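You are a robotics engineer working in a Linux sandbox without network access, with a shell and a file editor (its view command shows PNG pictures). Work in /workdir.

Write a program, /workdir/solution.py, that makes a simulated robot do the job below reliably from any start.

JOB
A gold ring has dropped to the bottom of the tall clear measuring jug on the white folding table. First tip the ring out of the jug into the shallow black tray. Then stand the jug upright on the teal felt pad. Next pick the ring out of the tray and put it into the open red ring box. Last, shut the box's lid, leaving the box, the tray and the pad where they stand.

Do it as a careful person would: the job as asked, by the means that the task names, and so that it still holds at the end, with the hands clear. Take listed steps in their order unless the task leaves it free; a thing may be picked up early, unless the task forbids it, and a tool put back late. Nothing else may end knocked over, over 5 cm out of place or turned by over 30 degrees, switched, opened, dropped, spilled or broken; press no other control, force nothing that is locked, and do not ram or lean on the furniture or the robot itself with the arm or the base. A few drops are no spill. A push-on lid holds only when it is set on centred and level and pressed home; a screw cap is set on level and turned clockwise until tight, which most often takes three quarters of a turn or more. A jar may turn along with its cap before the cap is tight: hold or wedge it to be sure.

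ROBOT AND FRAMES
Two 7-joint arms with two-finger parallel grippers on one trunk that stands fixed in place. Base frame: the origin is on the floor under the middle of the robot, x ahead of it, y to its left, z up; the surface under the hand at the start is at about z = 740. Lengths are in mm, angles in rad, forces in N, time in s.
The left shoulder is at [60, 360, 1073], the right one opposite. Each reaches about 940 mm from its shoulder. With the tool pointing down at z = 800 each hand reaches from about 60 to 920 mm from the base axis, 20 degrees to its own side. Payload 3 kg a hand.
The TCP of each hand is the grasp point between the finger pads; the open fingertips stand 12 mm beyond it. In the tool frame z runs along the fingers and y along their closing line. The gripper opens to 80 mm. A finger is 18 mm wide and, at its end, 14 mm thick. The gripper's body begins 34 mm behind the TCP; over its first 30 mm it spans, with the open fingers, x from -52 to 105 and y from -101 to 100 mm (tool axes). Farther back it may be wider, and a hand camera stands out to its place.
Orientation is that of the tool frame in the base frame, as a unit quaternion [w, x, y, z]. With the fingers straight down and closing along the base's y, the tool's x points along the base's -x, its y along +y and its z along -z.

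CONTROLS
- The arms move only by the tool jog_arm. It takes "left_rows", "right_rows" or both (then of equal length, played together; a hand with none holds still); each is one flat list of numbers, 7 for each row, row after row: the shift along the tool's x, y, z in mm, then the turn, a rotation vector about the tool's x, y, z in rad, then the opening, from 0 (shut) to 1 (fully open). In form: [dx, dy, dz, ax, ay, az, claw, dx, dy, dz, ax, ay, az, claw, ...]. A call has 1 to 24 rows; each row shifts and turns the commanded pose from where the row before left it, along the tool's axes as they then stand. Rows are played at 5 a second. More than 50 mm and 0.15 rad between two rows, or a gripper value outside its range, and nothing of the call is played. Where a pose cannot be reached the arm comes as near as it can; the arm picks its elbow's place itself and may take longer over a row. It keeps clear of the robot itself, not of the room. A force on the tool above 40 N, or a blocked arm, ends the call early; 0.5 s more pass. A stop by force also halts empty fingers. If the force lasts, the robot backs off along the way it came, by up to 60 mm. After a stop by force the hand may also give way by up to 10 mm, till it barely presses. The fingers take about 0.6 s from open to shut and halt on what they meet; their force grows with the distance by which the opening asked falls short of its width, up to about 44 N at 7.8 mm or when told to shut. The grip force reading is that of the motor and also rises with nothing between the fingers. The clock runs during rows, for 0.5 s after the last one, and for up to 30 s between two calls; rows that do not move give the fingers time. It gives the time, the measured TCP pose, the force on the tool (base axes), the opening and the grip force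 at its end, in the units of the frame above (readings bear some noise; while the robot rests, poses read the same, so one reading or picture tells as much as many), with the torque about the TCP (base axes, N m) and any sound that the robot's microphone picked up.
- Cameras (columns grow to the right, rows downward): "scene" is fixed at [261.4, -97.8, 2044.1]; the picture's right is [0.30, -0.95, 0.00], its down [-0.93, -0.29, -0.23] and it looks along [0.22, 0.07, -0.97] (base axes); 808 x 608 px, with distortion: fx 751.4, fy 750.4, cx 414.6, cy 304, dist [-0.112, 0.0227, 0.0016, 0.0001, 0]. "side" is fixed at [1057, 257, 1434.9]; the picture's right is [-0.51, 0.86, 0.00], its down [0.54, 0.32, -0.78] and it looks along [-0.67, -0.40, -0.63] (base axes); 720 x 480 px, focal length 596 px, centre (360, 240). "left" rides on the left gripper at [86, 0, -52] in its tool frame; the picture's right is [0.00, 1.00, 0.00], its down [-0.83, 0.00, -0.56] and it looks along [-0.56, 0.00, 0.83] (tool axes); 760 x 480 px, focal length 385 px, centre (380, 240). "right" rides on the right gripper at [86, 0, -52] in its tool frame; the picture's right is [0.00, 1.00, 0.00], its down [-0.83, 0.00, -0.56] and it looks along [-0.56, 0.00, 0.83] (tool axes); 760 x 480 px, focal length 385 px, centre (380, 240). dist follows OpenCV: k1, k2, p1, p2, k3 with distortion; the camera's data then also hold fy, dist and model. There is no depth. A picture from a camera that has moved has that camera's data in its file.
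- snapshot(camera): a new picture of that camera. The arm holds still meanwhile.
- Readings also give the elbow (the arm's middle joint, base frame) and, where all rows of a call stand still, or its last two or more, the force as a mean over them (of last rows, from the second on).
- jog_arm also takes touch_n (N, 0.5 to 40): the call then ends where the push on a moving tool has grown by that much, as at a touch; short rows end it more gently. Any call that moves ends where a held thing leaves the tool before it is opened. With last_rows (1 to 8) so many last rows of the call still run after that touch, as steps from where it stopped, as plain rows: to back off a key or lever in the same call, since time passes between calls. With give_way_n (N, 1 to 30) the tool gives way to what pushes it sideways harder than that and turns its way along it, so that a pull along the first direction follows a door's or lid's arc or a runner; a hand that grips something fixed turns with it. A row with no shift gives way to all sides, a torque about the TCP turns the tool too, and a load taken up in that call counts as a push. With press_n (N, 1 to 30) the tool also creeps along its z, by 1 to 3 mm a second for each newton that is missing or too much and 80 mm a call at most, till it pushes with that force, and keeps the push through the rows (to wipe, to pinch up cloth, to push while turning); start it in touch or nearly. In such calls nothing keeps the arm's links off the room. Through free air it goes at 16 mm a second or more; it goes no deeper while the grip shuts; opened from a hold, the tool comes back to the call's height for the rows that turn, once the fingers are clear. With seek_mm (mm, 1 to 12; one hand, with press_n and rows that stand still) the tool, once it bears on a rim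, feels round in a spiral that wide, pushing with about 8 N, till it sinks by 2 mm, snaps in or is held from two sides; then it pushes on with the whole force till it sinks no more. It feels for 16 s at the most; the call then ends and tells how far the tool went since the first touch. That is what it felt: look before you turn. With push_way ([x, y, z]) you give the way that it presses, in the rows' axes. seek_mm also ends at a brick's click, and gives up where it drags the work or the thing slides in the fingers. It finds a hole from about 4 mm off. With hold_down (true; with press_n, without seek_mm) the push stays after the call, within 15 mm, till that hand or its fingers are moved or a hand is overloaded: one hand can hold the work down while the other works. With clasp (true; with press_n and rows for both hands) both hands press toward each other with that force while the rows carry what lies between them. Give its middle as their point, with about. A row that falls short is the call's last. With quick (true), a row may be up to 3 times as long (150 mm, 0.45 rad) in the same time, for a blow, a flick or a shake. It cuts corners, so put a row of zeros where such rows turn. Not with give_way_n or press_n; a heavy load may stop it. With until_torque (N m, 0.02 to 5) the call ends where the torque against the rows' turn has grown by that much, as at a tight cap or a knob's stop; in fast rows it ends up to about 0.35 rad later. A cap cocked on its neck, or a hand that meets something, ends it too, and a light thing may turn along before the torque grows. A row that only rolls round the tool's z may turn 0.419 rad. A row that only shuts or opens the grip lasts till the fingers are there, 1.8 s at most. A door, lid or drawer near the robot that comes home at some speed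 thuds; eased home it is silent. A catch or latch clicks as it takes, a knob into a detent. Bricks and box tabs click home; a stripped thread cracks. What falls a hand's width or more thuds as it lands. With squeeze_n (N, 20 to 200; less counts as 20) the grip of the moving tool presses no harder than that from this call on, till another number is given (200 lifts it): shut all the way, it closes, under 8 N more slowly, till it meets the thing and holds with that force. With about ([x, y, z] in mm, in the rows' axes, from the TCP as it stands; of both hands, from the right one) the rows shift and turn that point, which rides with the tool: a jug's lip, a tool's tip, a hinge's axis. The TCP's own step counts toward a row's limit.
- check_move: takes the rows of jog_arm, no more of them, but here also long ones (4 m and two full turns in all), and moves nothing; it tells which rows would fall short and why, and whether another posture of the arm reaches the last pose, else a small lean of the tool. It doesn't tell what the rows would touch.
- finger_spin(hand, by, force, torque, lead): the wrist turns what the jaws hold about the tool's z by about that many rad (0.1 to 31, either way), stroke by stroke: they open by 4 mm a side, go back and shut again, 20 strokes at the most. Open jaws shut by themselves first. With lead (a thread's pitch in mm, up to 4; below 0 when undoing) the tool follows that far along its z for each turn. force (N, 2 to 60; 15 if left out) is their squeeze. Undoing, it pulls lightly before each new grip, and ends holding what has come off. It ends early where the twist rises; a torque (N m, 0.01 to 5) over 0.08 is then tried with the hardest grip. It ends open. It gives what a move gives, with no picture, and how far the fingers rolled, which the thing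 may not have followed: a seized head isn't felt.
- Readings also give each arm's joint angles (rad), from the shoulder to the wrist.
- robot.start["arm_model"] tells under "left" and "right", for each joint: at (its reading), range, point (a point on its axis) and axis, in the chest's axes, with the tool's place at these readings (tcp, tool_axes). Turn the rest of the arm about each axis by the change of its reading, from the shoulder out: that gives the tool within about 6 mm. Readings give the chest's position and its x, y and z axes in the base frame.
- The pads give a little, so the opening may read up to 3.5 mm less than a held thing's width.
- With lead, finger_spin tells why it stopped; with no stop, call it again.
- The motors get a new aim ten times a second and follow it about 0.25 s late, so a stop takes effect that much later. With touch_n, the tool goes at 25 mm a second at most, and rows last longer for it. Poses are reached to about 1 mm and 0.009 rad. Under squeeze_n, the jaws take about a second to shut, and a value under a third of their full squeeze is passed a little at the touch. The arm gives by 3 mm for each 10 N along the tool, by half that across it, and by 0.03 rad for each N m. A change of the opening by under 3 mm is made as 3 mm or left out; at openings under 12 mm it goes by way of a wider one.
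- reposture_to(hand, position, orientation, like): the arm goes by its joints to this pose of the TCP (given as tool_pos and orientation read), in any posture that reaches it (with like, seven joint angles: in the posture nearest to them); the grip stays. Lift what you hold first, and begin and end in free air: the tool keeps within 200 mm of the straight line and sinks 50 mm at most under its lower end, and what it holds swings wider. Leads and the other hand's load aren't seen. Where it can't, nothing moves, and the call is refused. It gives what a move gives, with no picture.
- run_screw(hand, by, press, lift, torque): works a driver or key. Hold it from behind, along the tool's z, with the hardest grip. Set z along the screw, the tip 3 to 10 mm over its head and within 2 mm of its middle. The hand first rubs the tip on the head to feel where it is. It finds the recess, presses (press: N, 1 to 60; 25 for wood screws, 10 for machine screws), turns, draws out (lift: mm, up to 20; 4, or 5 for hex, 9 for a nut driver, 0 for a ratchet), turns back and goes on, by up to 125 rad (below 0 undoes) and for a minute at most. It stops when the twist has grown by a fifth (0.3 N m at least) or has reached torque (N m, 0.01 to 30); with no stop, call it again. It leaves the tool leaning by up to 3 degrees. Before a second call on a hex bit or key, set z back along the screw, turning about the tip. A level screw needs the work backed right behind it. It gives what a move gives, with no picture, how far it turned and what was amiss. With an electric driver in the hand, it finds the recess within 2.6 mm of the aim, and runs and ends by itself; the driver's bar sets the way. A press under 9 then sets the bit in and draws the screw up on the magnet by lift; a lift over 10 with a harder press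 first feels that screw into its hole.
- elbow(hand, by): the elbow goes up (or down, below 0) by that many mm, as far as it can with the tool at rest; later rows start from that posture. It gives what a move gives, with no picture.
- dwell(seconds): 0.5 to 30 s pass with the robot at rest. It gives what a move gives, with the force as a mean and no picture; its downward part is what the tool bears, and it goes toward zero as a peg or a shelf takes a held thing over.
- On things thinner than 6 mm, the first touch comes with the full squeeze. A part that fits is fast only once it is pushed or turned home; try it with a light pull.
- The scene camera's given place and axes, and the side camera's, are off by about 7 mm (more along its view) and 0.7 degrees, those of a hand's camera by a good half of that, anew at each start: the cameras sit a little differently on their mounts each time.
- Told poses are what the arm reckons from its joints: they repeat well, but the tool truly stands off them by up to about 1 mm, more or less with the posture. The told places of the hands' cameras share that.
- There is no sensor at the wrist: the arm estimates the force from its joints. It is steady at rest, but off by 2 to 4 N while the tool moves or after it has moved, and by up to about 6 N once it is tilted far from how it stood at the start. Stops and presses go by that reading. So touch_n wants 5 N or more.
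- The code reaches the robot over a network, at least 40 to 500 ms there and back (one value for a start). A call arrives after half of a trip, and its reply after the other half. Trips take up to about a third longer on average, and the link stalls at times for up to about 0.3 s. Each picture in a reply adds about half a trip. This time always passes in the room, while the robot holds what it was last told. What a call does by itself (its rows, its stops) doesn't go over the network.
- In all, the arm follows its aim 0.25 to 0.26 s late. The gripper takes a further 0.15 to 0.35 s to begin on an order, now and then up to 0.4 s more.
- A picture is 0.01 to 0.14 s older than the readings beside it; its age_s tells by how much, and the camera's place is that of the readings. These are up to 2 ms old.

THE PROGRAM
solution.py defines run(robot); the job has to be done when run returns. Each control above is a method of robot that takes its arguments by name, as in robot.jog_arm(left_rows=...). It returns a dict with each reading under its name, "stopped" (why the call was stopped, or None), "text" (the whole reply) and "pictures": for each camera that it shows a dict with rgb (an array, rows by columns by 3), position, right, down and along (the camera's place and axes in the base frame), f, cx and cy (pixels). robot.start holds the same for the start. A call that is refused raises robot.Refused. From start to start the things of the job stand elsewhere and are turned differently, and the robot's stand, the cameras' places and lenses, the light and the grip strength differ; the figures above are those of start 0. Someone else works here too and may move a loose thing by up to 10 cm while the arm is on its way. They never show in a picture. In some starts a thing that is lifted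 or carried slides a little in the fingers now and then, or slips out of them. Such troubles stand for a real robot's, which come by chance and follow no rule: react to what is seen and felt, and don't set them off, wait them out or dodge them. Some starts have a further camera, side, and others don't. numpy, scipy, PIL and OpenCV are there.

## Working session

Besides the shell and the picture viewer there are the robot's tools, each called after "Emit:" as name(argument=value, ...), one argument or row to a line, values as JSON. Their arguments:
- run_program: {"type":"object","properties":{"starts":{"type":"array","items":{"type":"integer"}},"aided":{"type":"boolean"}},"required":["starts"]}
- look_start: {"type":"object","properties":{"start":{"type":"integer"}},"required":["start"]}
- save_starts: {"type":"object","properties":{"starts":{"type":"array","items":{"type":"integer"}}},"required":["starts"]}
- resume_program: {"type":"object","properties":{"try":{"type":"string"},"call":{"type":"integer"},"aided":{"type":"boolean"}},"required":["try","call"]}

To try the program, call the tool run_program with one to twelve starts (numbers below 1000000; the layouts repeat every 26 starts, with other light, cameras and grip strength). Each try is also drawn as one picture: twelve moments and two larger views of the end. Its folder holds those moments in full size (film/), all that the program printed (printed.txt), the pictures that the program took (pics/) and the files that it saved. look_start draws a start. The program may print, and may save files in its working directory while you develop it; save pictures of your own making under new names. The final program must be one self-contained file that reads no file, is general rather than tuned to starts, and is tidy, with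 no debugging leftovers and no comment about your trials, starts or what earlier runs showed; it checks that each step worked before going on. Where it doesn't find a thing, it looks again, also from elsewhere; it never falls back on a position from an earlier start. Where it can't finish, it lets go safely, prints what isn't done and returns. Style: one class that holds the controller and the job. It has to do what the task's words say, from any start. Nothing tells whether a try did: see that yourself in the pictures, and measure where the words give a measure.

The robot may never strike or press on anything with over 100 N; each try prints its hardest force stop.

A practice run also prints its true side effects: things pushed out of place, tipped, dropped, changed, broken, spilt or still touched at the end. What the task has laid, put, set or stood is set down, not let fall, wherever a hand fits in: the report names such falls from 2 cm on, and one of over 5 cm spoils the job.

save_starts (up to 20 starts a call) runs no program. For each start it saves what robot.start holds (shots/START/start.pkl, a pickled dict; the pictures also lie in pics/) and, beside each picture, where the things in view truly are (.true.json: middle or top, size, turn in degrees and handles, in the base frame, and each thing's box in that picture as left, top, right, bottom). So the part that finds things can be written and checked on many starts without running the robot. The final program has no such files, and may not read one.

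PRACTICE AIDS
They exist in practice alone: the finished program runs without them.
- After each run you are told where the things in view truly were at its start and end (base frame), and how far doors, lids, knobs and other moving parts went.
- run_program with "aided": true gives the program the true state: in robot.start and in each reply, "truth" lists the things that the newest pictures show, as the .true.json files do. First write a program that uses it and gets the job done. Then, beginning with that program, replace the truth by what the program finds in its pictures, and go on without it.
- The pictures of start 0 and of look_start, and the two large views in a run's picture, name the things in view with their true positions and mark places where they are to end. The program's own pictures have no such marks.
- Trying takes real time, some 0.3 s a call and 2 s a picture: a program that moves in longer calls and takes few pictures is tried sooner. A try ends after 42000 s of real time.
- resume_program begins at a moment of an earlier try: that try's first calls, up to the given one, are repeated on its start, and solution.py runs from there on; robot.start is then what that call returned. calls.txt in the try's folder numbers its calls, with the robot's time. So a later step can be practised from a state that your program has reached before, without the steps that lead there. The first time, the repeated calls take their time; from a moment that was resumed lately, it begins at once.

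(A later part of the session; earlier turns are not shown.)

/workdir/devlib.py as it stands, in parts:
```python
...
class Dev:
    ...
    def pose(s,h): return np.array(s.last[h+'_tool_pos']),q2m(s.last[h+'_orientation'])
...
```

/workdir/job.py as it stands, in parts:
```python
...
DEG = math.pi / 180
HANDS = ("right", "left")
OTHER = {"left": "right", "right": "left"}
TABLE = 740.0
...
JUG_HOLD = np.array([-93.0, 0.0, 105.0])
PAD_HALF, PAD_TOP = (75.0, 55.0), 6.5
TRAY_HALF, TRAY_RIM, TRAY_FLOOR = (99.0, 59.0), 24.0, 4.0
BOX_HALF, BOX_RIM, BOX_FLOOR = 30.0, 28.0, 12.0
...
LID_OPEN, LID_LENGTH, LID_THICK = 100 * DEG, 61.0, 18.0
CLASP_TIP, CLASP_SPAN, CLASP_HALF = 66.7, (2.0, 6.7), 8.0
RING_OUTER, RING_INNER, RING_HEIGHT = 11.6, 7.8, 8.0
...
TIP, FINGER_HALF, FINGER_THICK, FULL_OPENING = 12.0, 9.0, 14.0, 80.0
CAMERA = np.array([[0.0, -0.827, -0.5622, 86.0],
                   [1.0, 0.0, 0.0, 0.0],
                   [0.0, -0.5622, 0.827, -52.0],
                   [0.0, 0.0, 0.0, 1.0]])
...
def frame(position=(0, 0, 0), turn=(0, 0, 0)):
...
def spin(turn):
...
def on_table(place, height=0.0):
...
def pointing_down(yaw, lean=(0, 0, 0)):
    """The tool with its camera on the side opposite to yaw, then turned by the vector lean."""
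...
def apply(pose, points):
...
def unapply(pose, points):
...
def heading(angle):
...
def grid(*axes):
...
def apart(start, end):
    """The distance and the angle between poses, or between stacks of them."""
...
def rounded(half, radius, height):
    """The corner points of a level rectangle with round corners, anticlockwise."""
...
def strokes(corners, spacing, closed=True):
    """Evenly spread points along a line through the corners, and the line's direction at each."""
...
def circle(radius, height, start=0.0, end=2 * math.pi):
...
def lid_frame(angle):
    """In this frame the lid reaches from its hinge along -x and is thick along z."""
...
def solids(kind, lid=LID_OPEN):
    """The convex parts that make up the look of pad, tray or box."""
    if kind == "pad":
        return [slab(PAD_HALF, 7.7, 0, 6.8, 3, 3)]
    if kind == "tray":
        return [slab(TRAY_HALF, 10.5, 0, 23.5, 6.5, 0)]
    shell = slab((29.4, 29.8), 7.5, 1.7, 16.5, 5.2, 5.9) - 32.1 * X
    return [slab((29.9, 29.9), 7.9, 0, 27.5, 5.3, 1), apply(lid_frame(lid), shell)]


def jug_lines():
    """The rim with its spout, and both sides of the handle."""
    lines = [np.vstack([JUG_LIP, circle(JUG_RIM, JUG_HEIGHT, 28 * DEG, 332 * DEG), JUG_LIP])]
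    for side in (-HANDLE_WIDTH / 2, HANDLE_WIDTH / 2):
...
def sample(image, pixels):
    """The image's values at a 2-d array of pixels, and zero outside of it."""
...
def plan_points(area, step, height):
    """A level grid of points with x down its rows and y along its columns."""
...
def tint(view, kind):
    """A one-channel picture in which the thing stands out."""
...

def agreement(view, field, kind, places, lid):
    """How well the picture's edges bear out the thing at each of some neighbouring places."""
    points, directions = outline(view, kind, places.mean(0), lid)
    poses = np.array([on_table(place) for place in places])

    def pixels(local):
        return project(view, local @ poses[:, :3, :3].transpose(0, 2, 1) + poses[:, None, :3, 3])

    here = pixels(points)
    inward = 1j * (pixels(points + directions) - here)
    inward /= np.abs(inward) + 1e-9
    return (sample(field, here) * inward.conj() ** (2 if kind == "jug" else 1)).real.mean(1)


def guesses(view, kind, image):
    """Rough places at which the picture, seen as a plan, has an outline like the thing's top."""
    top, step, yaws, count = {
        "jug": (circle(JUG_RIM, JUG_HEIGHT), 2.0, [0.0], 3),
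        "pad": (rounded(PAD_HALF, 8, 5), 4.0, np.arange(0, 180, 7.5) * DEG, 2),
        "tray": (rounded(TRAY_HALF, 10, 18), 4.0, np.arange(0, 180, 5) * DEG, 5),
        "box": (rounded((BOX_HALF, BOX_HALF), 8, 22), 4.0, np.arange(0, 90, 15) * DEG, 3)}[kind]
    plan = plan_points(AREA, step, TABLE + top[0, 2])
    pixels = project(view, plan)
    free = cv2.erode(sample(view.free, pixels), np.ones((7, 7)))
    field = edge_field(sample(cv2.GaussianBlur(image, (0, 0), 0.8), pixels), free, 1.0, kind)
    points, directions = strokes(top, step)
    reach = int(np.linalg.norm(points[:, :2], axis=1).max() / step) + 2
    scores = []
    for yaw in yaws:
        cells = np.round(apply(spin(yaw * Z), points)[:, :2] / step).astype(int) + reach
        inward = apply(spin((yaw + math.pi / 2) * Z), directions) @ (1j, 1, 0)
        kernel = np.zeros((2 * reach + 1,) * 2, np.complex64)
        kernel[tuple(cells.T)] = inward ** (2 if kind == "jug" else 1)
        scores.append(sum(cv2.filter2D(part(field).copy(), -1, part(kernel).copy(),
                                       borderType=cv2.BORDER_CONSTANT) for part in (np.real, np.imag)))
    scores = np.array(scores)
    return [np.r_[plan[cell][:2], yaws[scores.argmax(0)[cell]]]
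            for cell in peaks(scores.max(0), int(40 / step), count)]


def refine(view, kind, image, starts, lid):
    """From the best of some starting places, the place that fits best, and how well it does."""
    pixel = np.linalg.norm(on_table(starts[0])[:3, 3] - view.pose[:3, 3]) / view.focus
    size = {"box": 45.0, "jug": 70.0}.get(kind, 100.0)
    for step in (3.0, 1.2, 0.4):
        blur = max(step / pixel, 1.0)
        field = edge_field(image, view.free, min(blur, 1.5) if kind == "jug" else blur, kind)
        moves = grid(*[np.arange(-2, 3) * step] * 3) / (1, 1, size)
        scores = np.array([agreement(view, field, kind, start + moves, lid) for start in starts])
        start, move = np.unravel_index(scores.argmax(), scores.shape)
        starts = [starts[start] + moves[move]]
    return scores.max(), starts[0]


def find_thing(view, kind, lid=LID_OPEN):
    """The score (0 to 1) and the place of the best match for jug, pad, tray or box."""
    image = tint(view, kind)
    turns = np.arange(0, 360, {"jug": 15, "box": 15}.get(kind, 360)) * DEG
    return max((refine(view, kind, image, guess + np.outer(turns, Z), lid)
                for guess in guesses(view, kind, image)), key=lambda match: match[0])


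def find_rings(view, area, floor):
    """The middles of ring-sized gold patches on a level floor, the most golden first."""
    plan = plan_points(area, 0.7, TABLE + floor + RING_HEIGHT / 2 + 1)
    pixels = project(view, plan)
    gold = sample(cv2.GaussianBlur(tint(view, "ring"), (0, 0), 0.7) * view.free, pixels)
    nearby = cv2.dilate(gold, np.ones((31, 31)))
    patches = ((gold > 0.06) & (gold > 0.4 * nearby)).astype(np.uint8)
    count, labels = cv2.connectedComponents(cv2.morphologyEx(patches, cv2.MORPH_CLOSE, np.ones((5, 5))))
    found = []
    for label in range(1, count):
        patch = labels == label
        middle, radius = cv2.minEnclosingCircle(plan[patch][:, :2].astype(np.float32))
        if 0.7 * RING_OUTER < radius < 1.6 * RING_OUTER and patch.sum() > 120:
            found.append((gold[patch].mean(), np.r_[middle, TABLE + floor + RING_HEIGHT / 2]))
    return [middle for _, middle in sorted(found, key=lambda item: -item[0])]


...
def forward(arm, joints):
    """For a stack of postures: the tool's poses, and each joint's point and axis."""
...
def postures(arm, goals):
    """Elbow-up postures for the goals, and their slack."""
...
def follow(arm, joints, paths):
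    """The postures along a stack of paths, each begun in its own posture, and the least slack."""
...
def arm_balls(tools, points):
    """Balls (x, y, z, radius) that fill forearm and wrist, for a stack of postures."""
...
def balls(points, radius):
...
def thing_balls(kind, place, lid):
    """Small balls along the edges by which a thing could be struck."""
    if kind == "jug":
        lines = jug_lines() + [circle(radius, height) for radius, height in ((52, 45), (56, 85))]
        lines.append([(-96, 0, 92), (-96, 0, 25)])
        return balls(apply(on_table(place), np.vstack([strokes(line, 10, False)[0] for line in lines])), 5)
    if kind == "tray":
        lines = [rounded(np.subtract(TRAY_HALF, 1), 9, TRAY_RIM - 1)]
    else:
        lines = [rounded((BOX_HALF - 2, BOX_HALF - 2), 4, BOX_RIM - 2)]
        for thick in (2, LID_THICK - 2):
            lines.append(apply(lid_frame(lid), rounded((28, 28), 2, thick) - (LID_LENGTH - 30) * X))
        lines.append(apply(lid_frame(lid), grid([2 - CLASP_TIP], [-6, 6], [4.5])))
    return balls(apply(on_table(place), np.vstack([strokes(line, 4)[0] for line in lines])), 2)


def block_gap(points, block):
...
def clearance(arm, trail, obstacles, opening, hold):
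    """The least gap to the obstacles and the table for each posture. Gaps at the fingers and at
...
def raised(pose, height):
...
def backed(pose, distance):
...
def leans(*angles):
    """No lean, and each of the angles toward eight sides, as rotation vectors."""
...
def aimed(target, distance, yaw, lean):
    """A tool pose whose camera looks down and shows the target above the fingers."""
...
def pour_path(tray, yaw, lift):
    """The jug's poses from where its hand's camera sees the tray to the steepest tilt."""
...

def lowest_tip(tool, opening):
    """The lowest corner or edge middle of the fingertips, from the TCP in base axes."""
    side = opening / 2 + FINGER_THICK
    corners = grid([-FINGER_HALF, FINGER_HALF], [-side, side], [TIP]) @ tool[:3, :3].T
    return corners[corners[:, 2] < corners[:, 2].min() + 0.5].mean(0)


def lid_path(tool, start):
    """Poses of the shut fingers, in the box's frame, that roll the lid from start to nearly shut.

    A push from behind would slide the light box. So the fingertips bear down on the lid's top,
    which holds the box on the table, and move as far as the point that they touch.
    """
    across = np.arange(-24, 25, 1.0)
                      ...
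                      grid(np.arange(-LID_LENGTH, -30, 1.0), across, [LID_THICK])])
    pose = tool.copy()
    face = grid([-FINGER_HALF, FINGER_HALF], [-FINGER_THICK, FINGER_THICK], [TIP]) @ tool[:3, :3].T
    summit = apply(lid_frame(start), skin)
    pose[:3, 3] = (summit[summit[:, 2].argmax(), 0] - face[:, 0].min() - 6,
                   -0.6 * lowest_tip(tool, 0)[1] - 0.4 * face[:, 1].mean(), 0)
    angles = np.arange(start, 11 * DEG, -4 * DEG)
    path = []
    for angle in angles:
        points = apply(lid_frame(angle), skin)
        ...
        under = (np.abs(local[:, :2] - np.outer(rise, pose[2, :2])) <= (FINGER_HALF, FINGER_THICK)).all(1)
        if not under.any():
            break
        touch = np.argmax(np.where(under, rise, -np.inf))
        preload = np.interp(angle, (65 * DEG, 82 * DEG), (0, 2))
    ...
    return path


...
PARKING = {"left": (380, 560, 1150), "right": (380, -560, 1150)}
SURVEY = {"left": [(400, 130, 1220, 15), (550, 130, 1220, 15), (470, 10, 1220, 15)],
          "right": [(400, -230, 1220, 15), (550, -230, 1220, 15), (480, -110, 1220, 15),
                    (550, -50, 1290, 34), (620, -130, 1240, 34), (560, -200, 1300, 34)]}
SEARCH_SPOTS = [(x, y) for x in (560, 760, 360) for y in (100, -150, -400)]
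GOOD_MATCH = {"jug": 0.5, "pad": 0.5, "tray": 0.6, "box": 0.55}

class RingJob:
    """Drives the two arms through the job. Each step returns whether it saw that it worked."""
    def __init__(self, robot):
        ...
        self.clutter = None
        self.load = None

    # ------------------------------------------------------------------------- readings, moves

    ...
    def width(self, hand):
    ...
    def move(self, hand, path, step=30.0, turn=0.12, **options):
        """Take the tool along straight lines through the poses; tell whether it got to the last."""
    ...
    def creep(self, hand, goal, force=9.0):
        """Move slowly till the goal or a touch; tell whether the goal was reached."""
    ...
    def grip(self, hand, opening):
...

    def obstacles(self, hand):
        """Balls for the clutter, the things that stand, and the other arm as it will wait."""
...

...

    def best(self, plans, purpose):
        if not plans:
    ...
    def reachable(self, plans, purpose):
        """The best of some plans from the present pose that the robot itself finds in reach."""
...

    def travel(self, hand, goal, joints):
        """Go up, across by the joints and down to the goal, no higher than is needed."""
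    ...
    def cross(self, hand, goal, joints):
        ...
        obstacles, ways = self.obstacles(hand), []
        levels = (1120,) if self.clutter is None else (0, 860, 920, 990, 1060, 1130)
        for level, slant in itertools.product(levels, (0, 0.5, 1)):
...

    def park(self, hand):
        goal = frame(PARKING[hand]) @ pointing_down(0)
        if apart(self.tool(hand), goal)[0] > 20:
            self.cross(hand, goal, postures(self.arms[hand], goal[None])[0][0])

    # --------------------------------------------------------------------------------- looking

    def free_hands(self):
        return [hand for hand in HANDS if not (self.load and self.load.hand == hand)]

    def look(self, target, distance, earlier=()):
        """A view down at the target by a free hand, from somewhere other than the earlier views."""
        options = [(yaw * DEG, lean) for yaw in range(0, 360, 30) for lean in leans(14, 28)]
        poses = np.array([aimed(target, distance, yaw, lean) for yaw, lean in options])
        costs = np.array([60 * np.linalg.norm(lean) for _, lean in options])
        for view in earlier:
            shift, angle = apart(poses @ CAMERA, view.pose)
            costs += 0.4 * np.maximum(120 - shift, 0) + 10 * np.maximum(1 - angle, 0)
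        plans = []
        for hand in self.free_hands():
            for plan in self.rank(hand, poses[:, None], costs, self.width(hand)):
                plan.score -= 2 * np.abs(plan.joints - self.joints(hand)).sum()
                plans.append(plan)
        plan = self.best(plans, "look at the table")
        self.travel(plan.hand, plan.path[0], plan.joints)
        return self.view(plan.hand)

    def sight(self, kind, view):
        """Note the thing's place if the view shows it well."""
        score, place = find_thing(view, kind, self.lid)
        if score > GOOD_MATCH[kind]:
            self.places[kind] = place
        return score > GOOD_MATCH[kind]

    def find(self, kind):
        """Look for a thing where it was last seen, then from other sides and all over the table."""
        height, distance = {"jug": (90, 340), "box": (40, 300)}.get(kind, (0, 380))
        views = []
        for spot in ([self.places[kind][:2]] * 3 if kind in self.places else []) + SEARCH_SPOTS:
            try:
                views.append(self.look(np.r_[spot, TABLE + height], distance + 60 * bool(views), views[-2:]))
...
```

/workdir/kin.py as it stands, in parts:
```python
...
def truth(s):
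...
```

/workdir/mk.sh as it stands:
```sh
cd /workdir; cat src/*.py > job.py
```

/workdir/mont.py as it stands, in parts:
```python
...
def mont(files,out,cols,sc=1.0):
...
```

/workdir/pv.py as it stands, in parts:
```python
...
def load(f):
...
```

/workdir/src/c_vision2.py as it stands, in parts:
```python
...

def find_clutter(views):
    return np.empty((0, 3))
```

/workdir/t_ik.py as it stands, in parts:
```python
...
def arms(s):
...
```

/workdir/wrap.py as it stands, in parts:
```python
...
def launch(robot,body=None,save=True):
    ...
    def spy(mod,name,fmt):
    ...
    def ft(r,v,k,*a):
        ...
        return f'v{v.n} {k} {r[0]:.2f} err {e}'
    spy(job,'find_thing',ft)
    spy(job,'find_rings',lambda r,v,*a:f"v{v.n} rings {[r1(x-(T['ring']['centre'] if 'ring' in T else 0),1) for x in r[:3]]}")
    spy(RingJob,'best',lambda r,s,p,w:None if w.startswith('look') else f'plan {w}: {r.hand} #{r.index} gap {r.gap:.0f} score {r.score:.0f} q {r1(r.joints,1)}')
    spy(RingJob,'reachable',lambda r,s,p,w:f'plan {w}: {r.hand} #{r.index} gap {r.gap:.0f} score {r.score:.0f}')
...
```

```bash
cd /workdir; python3 - <<'E'
s=open('src/c_vision2.py').read()
s=s[:s.index('def find_clutter')]+'''def texture(view):
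    """A half-size picture of the fine detail alone, and its camera matrix."""
    light = np.log(cv2.resize(cv2.GaussianBlur(view.rgb, (0, 0), 0.8), None, fx=0.5, fy=0.5,
                              interpolation=cv2.INTER_AREA) + 0.15)
    free = cv2.erode(view.free, np.ones((13, 13)))[::2, ::2]
    detail = (light - cv2.GaussianBlur(light, (0, 0), 2.5)) * free[..., None]
    centre = view.centre / 2 - 0.25 - 0.25j
    return detail, np.array([[view.focus / 2, 0, centre.real], [0, view.focus / 2, centre.imag], [0, 0, 1]])


def relief(views):
    """Points above the table that the first view shows and the others bear out at the same height."""
    def dot(a, b):
        return cv2.blur(cv2.transform(a * b, np.ones((1, 3))), (7, 7))

    (detail, lens), *others = [texture(view) for view in views]
    origin, to_ray = views[0].pose[:3, 3], views[0].pose[:3, :3] @ np.linalg.inv(lens)
    energy = dot(detail, detail)
    drops = 1 / np.linspace(1 / (origin[2] - TABLE - 330), 1 / origin[2], 110)
    likeness = np.ones((len(drops),) + energy.shape, np.float32)
    for level, drop in enumerate(drops):
        for view, (seen, other_lens) in zip(views[1:], others):
            shift = np.eye(3) - np.outer(origin - view.pose[:3, 3], Z) / drop
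            warped = cv2.warpPerspective(seen, other_lens @ view.pose[:3, :3].T @ shift @ to_ray, energy.shape[::-1],
                                         flags=cv2.INTER_LINEAR | cv2.WARP_INVERSE_MAP)
            likeness[level] = np.minimum(likeness[level], 2 * dot(detail, warped) / (energy + dot(warped, warped) + 2e-4))
    best = likeness.argmax(0)
    rivals = np.where(np.abs(np.arange(len(drops))[:, None, None] - best) > 4, likeness, 0).max(0)
    marked = (detail ** 2).sum(2) > 0.5 * energy
    rows, columns = np.nonzero(marked & (likeness.max(0) > np.maximum(rivals + 0.15, 0.6)))
    rays = np.c_[columns, rows, np.ones(len(rows))] @ to_ray.T
    points = origin - rays / rays[:, 2:] * drops[best[rows, columns], None]
    return points[(points[:, 2] > TABLE + 20) & (rays[:, 2] < -0.2)]


def find_clutter(views):
    """Points on whatever stands on the table, from views that were taken in threes."""
    clouds = [relief(group[first:] + group[:first])
              for group in zip(views[::3], views[1::3], views[2::3]) for first in range(3)]
    points = np.vstack(clouds)
    votes = sum(cKDTree(cloud).query_ball_point(points, 10, return_length=True) >= 3 for cloud in clouds)
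    return np.unique(np.round(points[votes >= 2] / 10), axis=0) * 10
'''
open('src/c_vision2.py','w').write(s)
E
sh mk.sh
cat > tc.py <<'E'
import sys,time; from tv import *; from pv import load; from mont import mont
import kin
ims=[]
for r in sys.argv[1:]:
    V=[load(f'runs/{r.replace("_","_start")}/v{n:02d}.pkl') for n in range(2,11)]
    t=time.time(); C=find_clutter(V); print(r,len(C),round(time.time()-t,1))
    im=np.full((500,560,3),255,np.uint8); P=lambda x,y:(int((450-y)/2),int((1200-x)/2))
    for p in C[np.argsort(C[:,2])]:
        c=cv2.applyColorMap(np.uint8([[np.clip((p[2]-740)/300*255,0,255)]]),cv2.COLORMAP_JET)[0,0]; cv2.circle(im,P(*p[:2]),2,c.tolist(),-1)
    T=kin.truth(int(r.split('_')[1])%26); 
    for n,t in T.items():
        if 'size' in t and 'centre' in t:
            q=apply(frame(t['centre'],(t.get('yaw') or 0)*DEG*Z),rounded(np.array(t['size'][:2])/2,1,0)); cv2.polylines(im,[np.array([P(*a[:2]) for a in q])],True,(0,0,0),1)
    cv2.putText(im,r,(3,20),0,0.7,(0,0,0),2); ims.append(im)
mont(ims,'v/a.png',3,0.9)
E
python3 tc.py 011_1 011_16
```

```text
011_1 2069 2.8
011_16 1923 2.9
```

View /workdir/v/a.png

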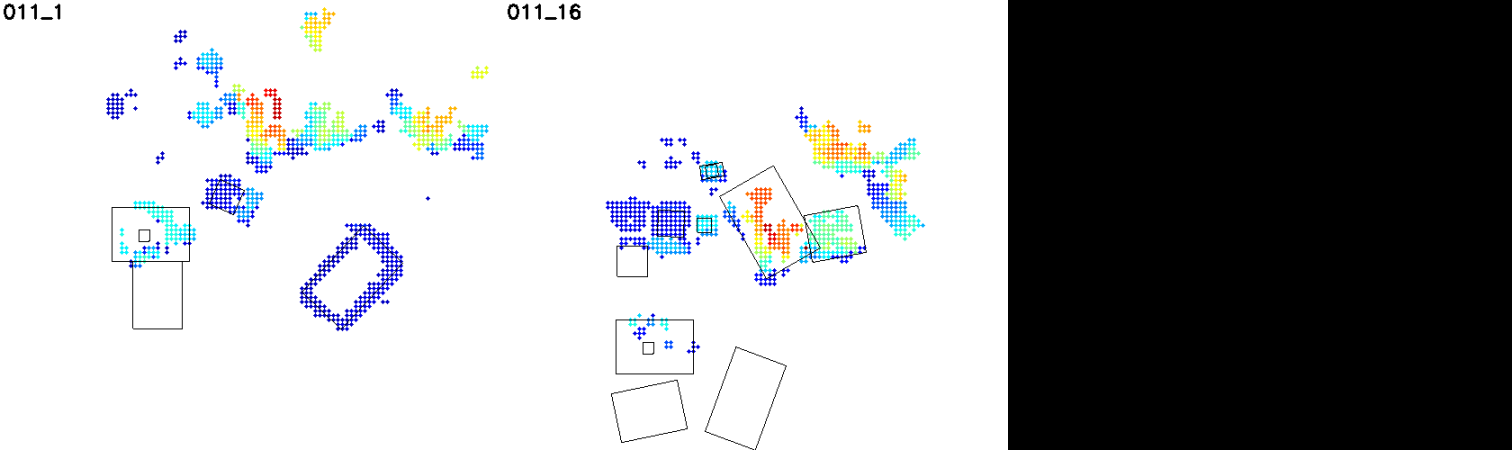

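```bash
cd /workdir; python3 - <<'E'
import re
s=open('src/b_vision.py').read()
s=s.replace('''def agreement(view, field, kind, places, lid):
    """How well the picture's edges bear out the thing at each of some neighbouring places."""''','''def agreement(view, field, kind, places, lid, share):
    """How well the picture's edges bear out the thing at each of some neighbouring places.
    It costs nothing that part of the outline is out of sight, as long as this share is seen."""''')
s=s.replace('''    return (sample(field, here) * inward.conj() ** (2 if kind == "jug" else 1)).real.mean(1)''','''    fit = (sample(field, here) * inward.conj() ** (2 if kind == "jug" else 1)).real
    return fit.mean(1) / max(sample(view.free, here).mean(), share)''')
s=s.replace('''def refine(view, kind, image, starts, lid):
    """From the best of some starting places, the place that fits best, and how well it does."""
''','''def refine(view, kind, starts, lid, share=0.9):
    """The score (0 to 1) and the place of the best match near any of some starting places."""
    image = tint(view, kind)
''')
s=s.replace('agreement(view, field, kind, start + moves, lid)','agreement(view, field, kind, start + moves, lid, share)')
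s=s.replace('def guesses(view, kind, image):','def guesses(view, kind):').replace('cv2.GaussianBlur(image, (0, 0), 0.8), pixels), free','cv2.GaussianBlur(tint(view, kind), (0, 0), 0.8), pixels), free')
s=s[:s.index('def find_thing')]+'''def find_thing(view, kind, lid=LID_OPEN):
    """The score and the place of the best match for jug, pad, tray or box anywhere in the view."""
    turns = np.arange(0, 360, 15 if kind in ("jug", "box") else 360) * DEG
    return max((refine(view, kind, guess + np.outer(turns, Z), lid) for guess in guesses(view, kind)),
               key=lambda match: match[0])
'''
open('src/b_vision.py','w').write(s)

s=open('src/c_vision2.py').read()
s=s.replace('''    return np.unique(np.round(points[votes >= 2] / 10), axis=0) * 10
''','''    return np.unique(np.round(points[votes >= 2] / 12), axis=0) * 12


def without(clutter, kind, place):
    """The clutter less the points that belong to a known thing."""
    blocks = {"jug": [((-105, -62, 0), (72, 62, 125))],
              "pad": [((-75, -55, 0), (75, 55, 15))],
              "tray": [((-100, -60, 0), (100, 60, 30))],
              "box": [((-30, -30, 0), (30, 30, 35)), ((28, -30, 0), (60, 30, 96))]}[kind]
    local = unapply(on_table(place), clutter)
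    return clutter[np.min([block_gap(local, np.array(block)) for block in blocks], 0) > 20]


def filled(clutter):
    """The points together with all that lies under them."""
    below = (clutter[:, None] - np.arange(0, 400, 12)[:, None] * Z).reshape(-1, 3)
    below = below[(below[:, 2] > TABLE + 20) & (below[:, 2] % 24 == 0)]
    return np.unique(np.vstack([clutter, below]), axis=0)
''')
open('src/c_vision2.py','w').write(s)

s=open('src/d_arm.py').read()
a=s.index('    if kind == "tray":'); b=s.index('    return balls(apply(on_table(place), np.vstack([strokes(line, 4)')
s=s[:a]+'''    if kind == "tray":
        lines = [rounded(np.subtract(TRAY_HALF, 1), 9, TRAY_RIM - 1)]
    elif kind == "box":
        lines = [rounded((BOX_HALF - 2, BOX_HALF - 2), 4, BOX_RIM - 2)]
    else:
        lines = [rounded((28, 28), 2, thick) - (LID_LENGTH - 30) * X for thick in (2, LID_THICK - 2)]
        lines.append(grid([2 - CLASP_TIP], [-6, 6], [4.5]))
        lines = [apply(lid_frame(lid), line) for line in lines]
'''+s[b:]
s+='''

def whole_arm(arm, joints, hold):
    """Balls that fill an arm, its hand and the jug if it holds one."""
    tools, points, _ = forward(arm, joints[None])
    centres = grid([0, 55], [-60, 0, 60], [-50])
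    if hold is not None:
        centres = np.vstack([centres, unapply(hold, grid([-40, 10], [0], [40, 90]))])
    return np.vstack([arm_balls(tools, points)[0], balls(apply(tools[0], centres), 65)])


def hidden_share(eyes, targets, blockers):
    """For each eye, the share of the targets that lie behind one of the balls."""
    sights = (targets - eyes[:, None])[:, :, None]
    centres = (blockers[:, :3] - eyes[:, None])[:, None]
    along = np.clip((sights * centres).sum(-1) / (sights ** 2).sum(-1), 0, 1)
    return (np.linalg.norm(centres - along[..., None] * sights, axis=-1) < blockers[:, 3]).any(2).mean(1)
'''
open('src/d_arm.py','w').write(s)

s=open('src/e_paths.py').read()
a=s.index('def lowest_tip')
s=s[:a]+'''def tips_at(tool, opening, spot, height, inward=0.0):
    """The tool, turned as given, with the middle of its fingertips over the spot and their lowest
    corner this high over the table. With inward, the point that far toward the lowest edge is."""
    pose = tool.copy()
    corners = tip_corners(tool, opening)
    lowest = corners[corners[:, 2] < corners[:, 2].min() + 0.5].mean(0)
    point = (1 - inward) * corners.mean(0) + inward * lowest
    pose[:3, 3] = spot[0] - point[0], spot[1] - point[1], TABLE + height - lowest[2]
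    return pose


def tip_corners(tool, opening):
    side = opening / 2 + FINGER_THICK
    return grid([-FINGER_HALF, FINGER_HALF], [-side, side], [TIP]) @ tool[:3, :3].T


'''+s[s.index('def lid_path'):]
s=s.replace('''    pose = tool.copy()
    face = grid([-FINGER_HALF, FINGER_HALF], [-FINGER_THICK, FINGER_THICK], [TIP]) @ tool[:3, :3].T
    summit = apply(lid_frame(start), skin)
    pose[:3, 3] = (summit[summit[:, 2].argmax(), 0] - face[:, 0].min() - 6,
                   -0.6 * lowest_tip(tool, 0)[1] - 0.4 * face[:, 1].mean(), 0)
    angles = np.arange(start, 11 * DEG, -4 * DEG)
    path = []
    for angle in angles:''','''    summit = max(apply(lid_frame(start), skin), key=lambda point: point[2])
    pose = tips_at(tool, 0, (0, 0), -TABLE, 0.5)
    pose[0, 3] = summit[0] - tip_corners(tool, 0)[:, 0].min() - 6
    path = []
    for angle in np.arange(start, 11 * DEG, -4 * DEG):''').replace('''        if not under.any():
            break
''','''        if not under.any():
            return []
''')
open('src/e_paths.py','w').write(s)

s=open('src/f_job.py').read()
s=s.replace('''SURVEY = {"left": [(400, 130, 1220, 15), (550, 130, 1220, 15), (470, 10, 1220, 15)],
          "right": [(400, -230, 1220, 15), (550, -230, 1220, 15), (480, -110, 1220, 15),''','''SURVEY = {"left": [(390, 110, 1220, 3), (540, 130, 1220, 15), (470, 10, 1220, 18)],
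          "right": [(390, -200, 1220, 3), (540, -230, 1220, 15), (480, -100, 1220, 18),''')
s=s.replace('''        self.load = None

    # ----''','''        self.busy = None
        self.hold = None
        self.least = None
        self.ring = None

    # ----''',1)
a=s.index('    def obstacles'); b=s.index('    def best(')
s=s[:a]+'''    def obstacles(self, hand, ignore=(), parking=False):
        """Balls for the clutter, the things that stand, and the other arm as it will wait."""
        other = OTHER[hand]
        arm, joints = self.arms[other], self.joints(other)
        if other != self.busy and not parking:
            joints = postures(arm, frame(PARKING[other])[None] @ pointing_down(0))[0][0]
        parts = [whole_arm(arm, joints, self.hold if other == self.busy else None)]
        if self.clutter is not None:
            parts.append(balls(filled(self.clutter), 8))
        for part, kind in (("jug", "jug"), ("tray", "tray"), ("box", "box"), ("lid", "box")):
            if kind in self.places and part not in ignore and not (part == "jug" and self.hold is not None):
                parts.append(thing_balls(part, self.places[kind], self.lid))
        return np.vstack(parts)

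    def rank(self, hand, paths, costs, opening, hold=None, ignore=(), from_here=False):
        """The paths that the arm can follow clear of things, as plans, the best first."""
        arm, paths = self.arms[hand], np.array(paths)
        if from_here:
            start = np.tile(self.tool(hand), (len(paths), 1, 1, 1))
            trail, slack = follow(arm, np.tile(self.joints(hand), (len(paths), 1)), np.hstack([start, paths]))
            trail = trail[:, 1:]
        else:
            joints, first = postures(arm, paths[:, 0])
            trail, slack = follow(arm, joints, paths)
            slack = np.minimum(slack, first)
        usable = np.flatnonzero(slack > 0.02)
        if not len(usable):
            return []
        gaps = clearance(arm, trail[usable].reshape(-1, 7), self.obstacles(hand, ignore), opening, hold)
        ease = np.minimum(60 * slack, 20) - 8 * np.maximum(np.abs(trail[..., 2]).max(1) - 0.8, 0) - costs
        plans = [SimpleNamespace(hand=hand, index=index, path=list(paths[index]), joints=trail[index, 0],
                                 gap=gap, score=min(gap, 35) + 2 * min(gap, 12) + ease[index])
                 for index, gap in zip(usable, gaps.reshape(len(usable), -1).min(1)) if gap > 0]
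        return sorted(plans, key=lambda plan: -plan.score)

'''+s[b:]
a=s.index('    def travel('); b=s.index('        levels = (1120')
s=s[:a]+'''    def travel(self, hand, goal, joints, parking=False):
        """Go up, across by the joints and down to the goal, no higher than is needed."""
        if not parking:
            self.park(OTHER[hand])
        arm, ends = self.arms[hand], np.array([self.tool(hand), goal])
        known = np.array([self.joints(hand), joints])
        inward = (arm.points[0] - ends[:, :3, 3]) * (1, 1, 0)
        inward /= np.linalg.norm(inward, axis=1, keepdims=True)
        obstacles, ways = self.obstacles(hand, parking=parking), []
'''+s[b:]
a=s.index('    def park(')
s=s[:a]+'''    def park(self, hand):
        """Take a hand out of the way, unless it is at work."""
        goal = frame(PARKING[hand]) @ pointing_down(0)
        if hand != self.busy and apart(self.tool(hand), goal)[0] > 20:
            self.travel(hand, goal, postures(self.arms[hand], goal[None])[0][0], parking=True)

    # --------------------------------------------------------------------------------- looking

    def look(self, target, distance, earlier=(), hands=HANDS):
        """A view down at the target by a free hand, from somewhere other than the earlier views."""
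        options = [(yaw * DEG, lean) for yaw in range(0, 360, 30) for lean in leans(14, 28, 40)]
        poses = np.array([aimed(target, distance, yaw, lean) for yaw, lean in options])
        cameras = poses @ CAMERA
        costs = np.array([60 * np.linalg.norm(lean) for _, lean in options])
        for view in earlier:
            shift, angle = apart(cameras, view.pose)
            costs += 0.4 * np.maximum(120 - shift, 0) + 10 * np.maximum(1 - angle, 0)
        if self.busy:
            around = target + np.vstack([circle(radius, 0)[::4] for radius in (30, 80)])
            blockers = whole_arm(self.arms[self.busy], self.joints(self.busy), self.hold)
            costs += 150 * hidden_share(cameras[:, :3, 3], around, blockers)
        plans = []
        for hand in set(hands) - {self.busy}:
            for plan in self.rank(hand, poses[:, None], costs, self.width(hand)):
                plan.score -= 2 * np.abs(plan.joints - self.joints(hand)).sum()
                plans.append(plan)
        if not plans:
            return None
        plan = max(plans, key=lambda plan: plan.score)
        self.travel(plan.hand, plan.path[0], plan.joints)
        return self.view(plan.hand)

    def note(self, kind, score, place):
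        """Keep a thing's place if the match is good."""
        if score > GOOD_MATCH[kind]:
            self.places[kind] = place
            self.clutter = without(self.clutter, kind, place)
        return score > GOOD_MATCH[kind]

    def find(self, kind, hands=HANDS):
        """Look for a thing where it was last seen, then from other sides and all over the table."""
        height, distance = {"jug": (90, 340), "box": (40, 300)}.get(kind, (0, 380))
        spots = [self.places[kind][:2]] * 3 * (kind in self.places) if kind in self.places else []
        spots += SEARCH_SPOTS
        views, followed = [], False
        while spots:
            view = self.look(np.r_[spots.pop(0), TABLE + height], distance + 70 * bool(views), views[-2:], hands)
            if view:
                views.append(view)
                score, place = find_thing(view, kind, self.lid)
                if self.note(kind, score, place):
                    return view
                followed = not followed and score > 0.6 * GOOD_MATCH[kind]
                if followed:
                    spots.insert(0, place[:2])
        raise RuntimeError(f"the {kind} can't be found")

    def stayed(self, kind, tolerance):
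        """Whether another look finds the thing where it was thought to be."""
        before = self.places[kind]
        self.find(kind)
        if self.busy:
            self.park(OTHER[self.busy])
        turned = math.sin(self.places[kind][2] - before[2])
        return np.linalg.norm((self.places[kind] - before)[:2]) < tolerance and abs(turned) < 0.15

    def box_stayed(self, hand):
        """Whether the hand's own camera shows the box close to its place, which is then refined."""
        return self.note("box", *refine(self.view(hand), "box", [self.places["box"]], self.lid, 0.45))

    def survey(self):
        views = []
        for hand, stations in SURVEY.items():
            for *position, tilt in stations:
                pose = aimed(np.array(position, float), 0, 0, -tilt * DEG * Y)
                self.travel(hand, pose, postures(self.arms[hand], pose[None])[0][0])
                views.append(self.view(hand))
        self.clutter = find_clutter(views)
        for kind in GOOD_MATCH:
            self.note(kind, *max((find_thing(view, kind) for view in views[:7]), key=lambda match: match[0]))
        for kind in GOOD_MATCH:
            if kind not in self.places:
                self.find(kind)
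        return True

    # ------------------------------------------------------------------------------------- jug

    def holding_jug(self):
        """Whether the jug is still between the fingers; if it has left them, the hand backs off."""
        if self.hold is not None and self.width(self.busy) < HANDLE_WIDTH - 8:
            self.release(self.busy, 66)
        return self.hold is not None

    def release(self, hand, opening):
        self.grip(hand, opening)
        self.busy = self.hold = None
        self.move(hand, [backed(self.tool(hand), 70)], step=18)

    def pours(self, start):
        """Paths of the jug from a pose to the tray and back to a safe tilt, with their costs."""
        tray = self.places["tray"]
        paths, costs = [], []
        for yaw, lift in itertools.product(np.arange(0, 360, 15) * DEG, (45, 125)):
            pour = pour_path(tray, yaw, lift)
            paths.append([raised(start, max(TABLE + lift - start[2, 3], 0)), *pour, pour[1], pour[0]])
            costs.append(12 * math.sin(yaw - tray[2]) ** 2 + 0.1 * lift + 5 * apart(start, pour[0])[1])
        return np.array(paths), np.array(costs)

    def set_downs(self, start):
        """Paths of the jug from a pose to its stand on the pad, with their costs."""
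        pad = self.places["pad"]
        paths, costs = [], []
        for yaw, lift in itertools.product(np.arange(0, 360, 15) * DEG, (45, 125)):
            stand = on_table((pad[0], pad[1], yaw), PAD_TOP)
            paths.append([raised(start, max(TABLE + lift - start[2, 3], 0)), raised(stand, lift), stand])
            costs.append(0.1 * lift + 5 * apart(start, stand)[1])
        return np.array(paths), np.array(costs)

    def take_jug(self, errands):
        """Take the jug by its handle, with a hand and a hold that suit the errand."""
        jug = on_table(self.places["jug"])
        paths, costs = errands(jug)
        plans = []
        for hand, side, lean in itertools.product(HANDS, (0, math.pi), (45, 30, 58)):
            hold = frame(JUG_HOLD) @ pointing_down(side, -lean * DEG * Y)
            approach = np.tile([backed(jug @ hold, 70), jug @ hold], (len(paths), 1, 1, 1))
            for plan in self.rank(hand, np.hstack([approach, paths @ hold]), costs + 0.4 * abs(lean - 45),
                                  HANDLE_WIDTH, hold, ignore=["jug"])[:1]:
                plan.hold = hold
                plans.append(plan)
        plan = self.best(plans, "take the jug")
        self.grip(plan.hand, 66)
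        self.travel(plan.hand, plan.path[0], plan.joints)
        self.busy = plan.hand
        if not self.stayed("jug", 12):
            self.busy = None
            return False
        if self.creep(plan.hand, on_table(self.places["jug"]) @ plan.hold):
            if abs(self.grip(plan.hand, 0) - HANDLE_WIDTH) < 4:
                self.hold = plan.hold
                return True
        self.release(plan.hand, 66)
        self.find("jug")
        return False

    def carry(self, errands, purpose):
        """The best path of the tool for the held jug, from where it is now."""
        paths, costs = errands(self.tool(self.busy) @ np.linalg.inv(self.hold))
        plans = self.rank(self.busy, paths @ self.hold, costs, HANDLE_WIDTH, self.hold, from_here=True)
        return self.reachable(plans, purpose).path

    def empty_jug(self):
        if not self.holding_jug() and not self.take_jug(self.pours):
            return False
        hand, path = self.busy, self.carry(self.pours, "tip the jug over the tray")
        if not (self.move(hand, path[:2], step=22, turn=0.08) and self.holding_jug() and self.stayed("tray", 10)):
            return False
        if self.move(hand, path[2:4], step=14, turn=0.08):
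            self.move(hand, path[4:7], step=5, turn=0.03, touch_n=14)
        self.move(hand, path[7:], step=22, turn=0.1)
        self.ring = self.ring_in("tray", self.find("tray"))
        self.park(OTHER[hand])
        return self.ring is not None

    def stand_jug(self):
        if not self.holding_jug() and not self.take_jug(self.set_downs):
            return False
        hand, path = self.busy, self.carry(self.set_downs, "bring the jug to the pad")
        if not (self.move(hand, path[:2], step=22, turn=0.08) and self.holding_jug()):
            return False
        self.move(hand, [raised(path[2], 20)], step=15)
        self.creep(hand, raised(path[2], -8), force=5)
        stand = path[2] @ np.linalg.inv(self.hold)
        self.places["jug"] = np.r_[stand[:2, 3], math.atan2(stand[1, 0], stand[0, 0])]
        self.release(hand, 60)
        self.note("pad", *find_thing(self.find("jug"), "pad"))
        return np.linalg.norm((self.places["jug"] - self.places["pad"])[:2]) < 20

    # ------------------------------------------------------------------------------------ ring

    def ring_in(self, kind, view):
        """Where the view shows the ring in the tray or in the box, if it does."""
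        half, floor = (TRAY_HALF, TRAY_FLOOR) if kind == "tray" else ((BOX_HALF - 8,) * 2, BOX_FLOOR)
        place = self.places[kind]
        for ring in find_rings(view, place, 1.3 * half[0] + 15, floor):
            if (np.abs(unapply(on_table(place), ring)[:2]) < half).all():
                return ring
        return None

    def picks(self, hand):
        """Plans to pinch the ring where it lies, clear of the tray's walls."""
        tray = on_table(self.places["tray"])
        local = unapply(tray, self.ring)[:2]
        spot = self.ring - tray[:3, :2] @ (np.sign(local) * np.clip(np.abs(local) - TRAY_HALF + 19, 0, 2))
        floor = self.ring[2] - RING_HEIGHT / 2 - TABLE
        paths, costs = [], []
        for yaw, lean in itertools.product(range(0, 360, 10), (0, -15, 15, -28, 28)):
            tool = pointing_down(self.places["tray"][2] + yaw * DEG) @ spin(lean * DEG * Y)
            pinch = tips_at(tool, PINCH_OPENING, spot, floor + 2.5, 0.45)
            paths.append([raised(pinch, 55), raised(pinch, 15), pinch])
            costs.append(abs(lean))
        return self.rank(hand, paths, costs, PINCH_OPENING)

    def deposits(self, hand):
        """Plans to bring the pinched ring to the box's mouth, clear of the lid."""
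        box = self.places["box"]
        paths, costs = [], []
        for yaw, lean in itertools.product(range(0, 360, 15), leans(10, 20, 30, 40)):
            tool = spin(box[2] * Z) @ pointing_down(yaw * DEG, lean)
            mouth = tips_at(tool, 2 * RING_OUTER, apply(on_table(box), -3 * X), BOX_RIM + 1)
            paths.append([frame(-20 * heading(box[2])) @ backed(mouth, 70), backed(mouth, 25), mouth])
            costs.append(3 * (apply(mouth, TIP * Z)[2] - TABLE - BOX_RIM) + 10 * np.linalg.norm(lean))
        return self.rank(hand, paths, costs, 2 * RING_OUTER + 6, ignore=["box"])

    def take_ring(self):
        """Pinch the ring with a hand that also reaches the box; return that hand, or None."""
        self.ring = self.ring_in("tray", self.find("tray"))
        if self.ring is None:
            return None
        plans = []
        for hand in HANDS:
            for pick, deposit in zip(self.picks(hand)[:1], self.deposits(hand)):
                pick.score += deposit.score
                plans.append(pick)
        plan = self.best(plans, "pick up the ring")
        hand = plan.hand
        self.grip(hand, PINCH_OPENING)
        self.travel(hand, plan.path[0], plan.joints)
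        seen = find_rings(self.view(hand), self.ring, 30, self.ring[2] - RING_HEIGHT / 2 - TABLE)
        if not seen or np.linalg.norm(seen[0] - self.ring) > 8:
            return None
        above, close, pinch = (frame(seen[0] - self.ring) @ pose for pose in plan.path)
        self.move(hand, [raised(close, 10)], step=12)
        if self.creep(hand, pinch, force=7):
            self.grip(hand, 0)
        self.move(hand, [above], step=12)
        return hand if self.holding_ring(hand) else None

    def holding_ring(self, hand):
        return self.asked[hand] == 0 and self.width(hand) > 3

    def box_ring(self):
        hand = next((hand for hand in HANDS if self.holding_ring(hand)), None) or self.take_ring()
        if not hand:
            return False
        plan = self.best(self.deposits(hand), "bring the ring to the box")
        planned = on_table(self.places["box"])
        self.travel(hand, plan.path[0], plan.joints)
        if not self.holding_ring(hand):
            return False
        if not self.box_stayed(hand):
            self.find("box", [hand])
            return False
        above, close, mouth = (on_table(self.places["box"]) @ np.linalg.inv(planned) @ pose for pose in plan.path)
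        self.move(hand, [close], step=12)
        self.creep(hand, mouth, force=7)
        if apart(self.tool(hand), mouth)[0] < 8:
            self.grip(hand, self.width(hand) + 7)
        self.move(hand, [close, above], step=12)
        return not self.holding_ring(hand) and self.ring_in("box", self.find("box")) is not None

    # ------------------------------------------------------------------------------------- lid

    def shut_lid(self):
        box = on_table(self.places["box"])
        rolls, paths, costs = [], [], []
        for yaw, lean in itertools.product(range(0, 360, 15), leans(10, 20, 30)):
            tool = pointing_down(yaw * DEG, lean)
            press = raised(tips_at(tool, 0, -8 * X, BOX_RIM + LID_THICK, 0.8), -TABLE)
            roll = lid_path(tool, self.lid) if self.lid > 15 * DEG else [raised(press, 15)]
            if roll:
                rolls.append((roll, press))
                paths.append(box @ np.array([raised(roll[0], 40), roll[0], roll[len(roll) // 2], roll[-1], press]))
                costs.append(15 * math.cos(yaw * DEG) ** 2 + 30 * np.linalg.norm(lean) + 20 * max(tool[0, 2], 0))
        plan = self.best([plan for hand in HANDS for plan in self.rank(hand, paths, costs, 0, ignore=["box", "lid"])],
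                         "shut the lid")
        hand, (roll, press) = plan.hand, rolls[plan.index]
        self.grip(hand, 0)
        self.travel(hand, plan.path[0], plan.joints)
        if not self.box_stayed(hand):
            self.find("box")
            return False
        box = on_table(self.places["box"])
        self.move(hand, [box @ raised(roll[0], 10)], step=10)
        self.move(hand, [box @ pose for pose in roll], step=6)
        self.move(hand, [box @ raised(roll[-1], 10), box @ raised(press, 20)], step=10)
        self.creep(hand, box @ raised(press, -10), force=9)
        self.move(hand, [box @ raised(press, 70)], step=20)
        self.grip(hand, FULL_OPENING)
        return self.lid_angle() == 0

    def lid_angle(self):
        """Look at the box from the side and note how far its lid stands open."""
        view = self.look(np.r_[self.places["box"][:2], TABLE + 40], 260)
        matches = [(*refine(view, "box", [self.places["box"]], angle * DEG), angle * DEG)
                   for angle in (0, 10, 20, 35, 50, 65, 80, 100)]
        score, place, self.lid = max(matches, key=lambda match: match[0])
        self.note("box", score, place)
        return self.lid

    def run(self):
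        steps = [(self.survey, "find the things"),
                 (self.empty_jug, "tip the ring into the tray"),
                 (self.stand_jug, "stand the jug on the pad"),
                 (self.box_ring, "put the ring into the box"),
                 (self.shut_lid, "shut the lid")]
        for step, name in steps:
            if not any(step() for _ in range(3)):
                print("Not done:", name)
                return
        for hand in HANDS:
            self.park(hand)


def run(robot):
    RingJob(robot).run()
'''
s=s.replace('GOOD_MATCH =','PINCH_OPENING = 34.0\nGOOD_MATCH =',1)
open('src/f_job.py','w').write(s)
s=open('src/c_vision2.py').read()
s=s.replace('def find_rings(view, area, floor):','def find_rings(view, spot, reach, floor):').replace('''    plan = plan_points(area, 0.7,''','''    plan = plan_points(np.repeat(spot[:2], 2) + reach * np.array([-1, 1, -1, 1]), 0.7,''')
open('src/c_vision2.py','w').write(s)
s=open('wrap.py').read()
s=s.replace("    spy(job,'find_thing',ft)\n","    spy(job,'find_thing',ft)\n    spy(job,'refine',lambda r,v,k,st,lid,share=0:len(st)==1 and k=='box' and f'lid {lid/DEG:.0f} '+ft(r,v,k))\n")
open('wrap.py','w').write(s)
E
sh mk.sh; python3 -m pyflakes job.py 2>/dev/null; python3 -c "import wrap"
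```

```text
(no output)
```

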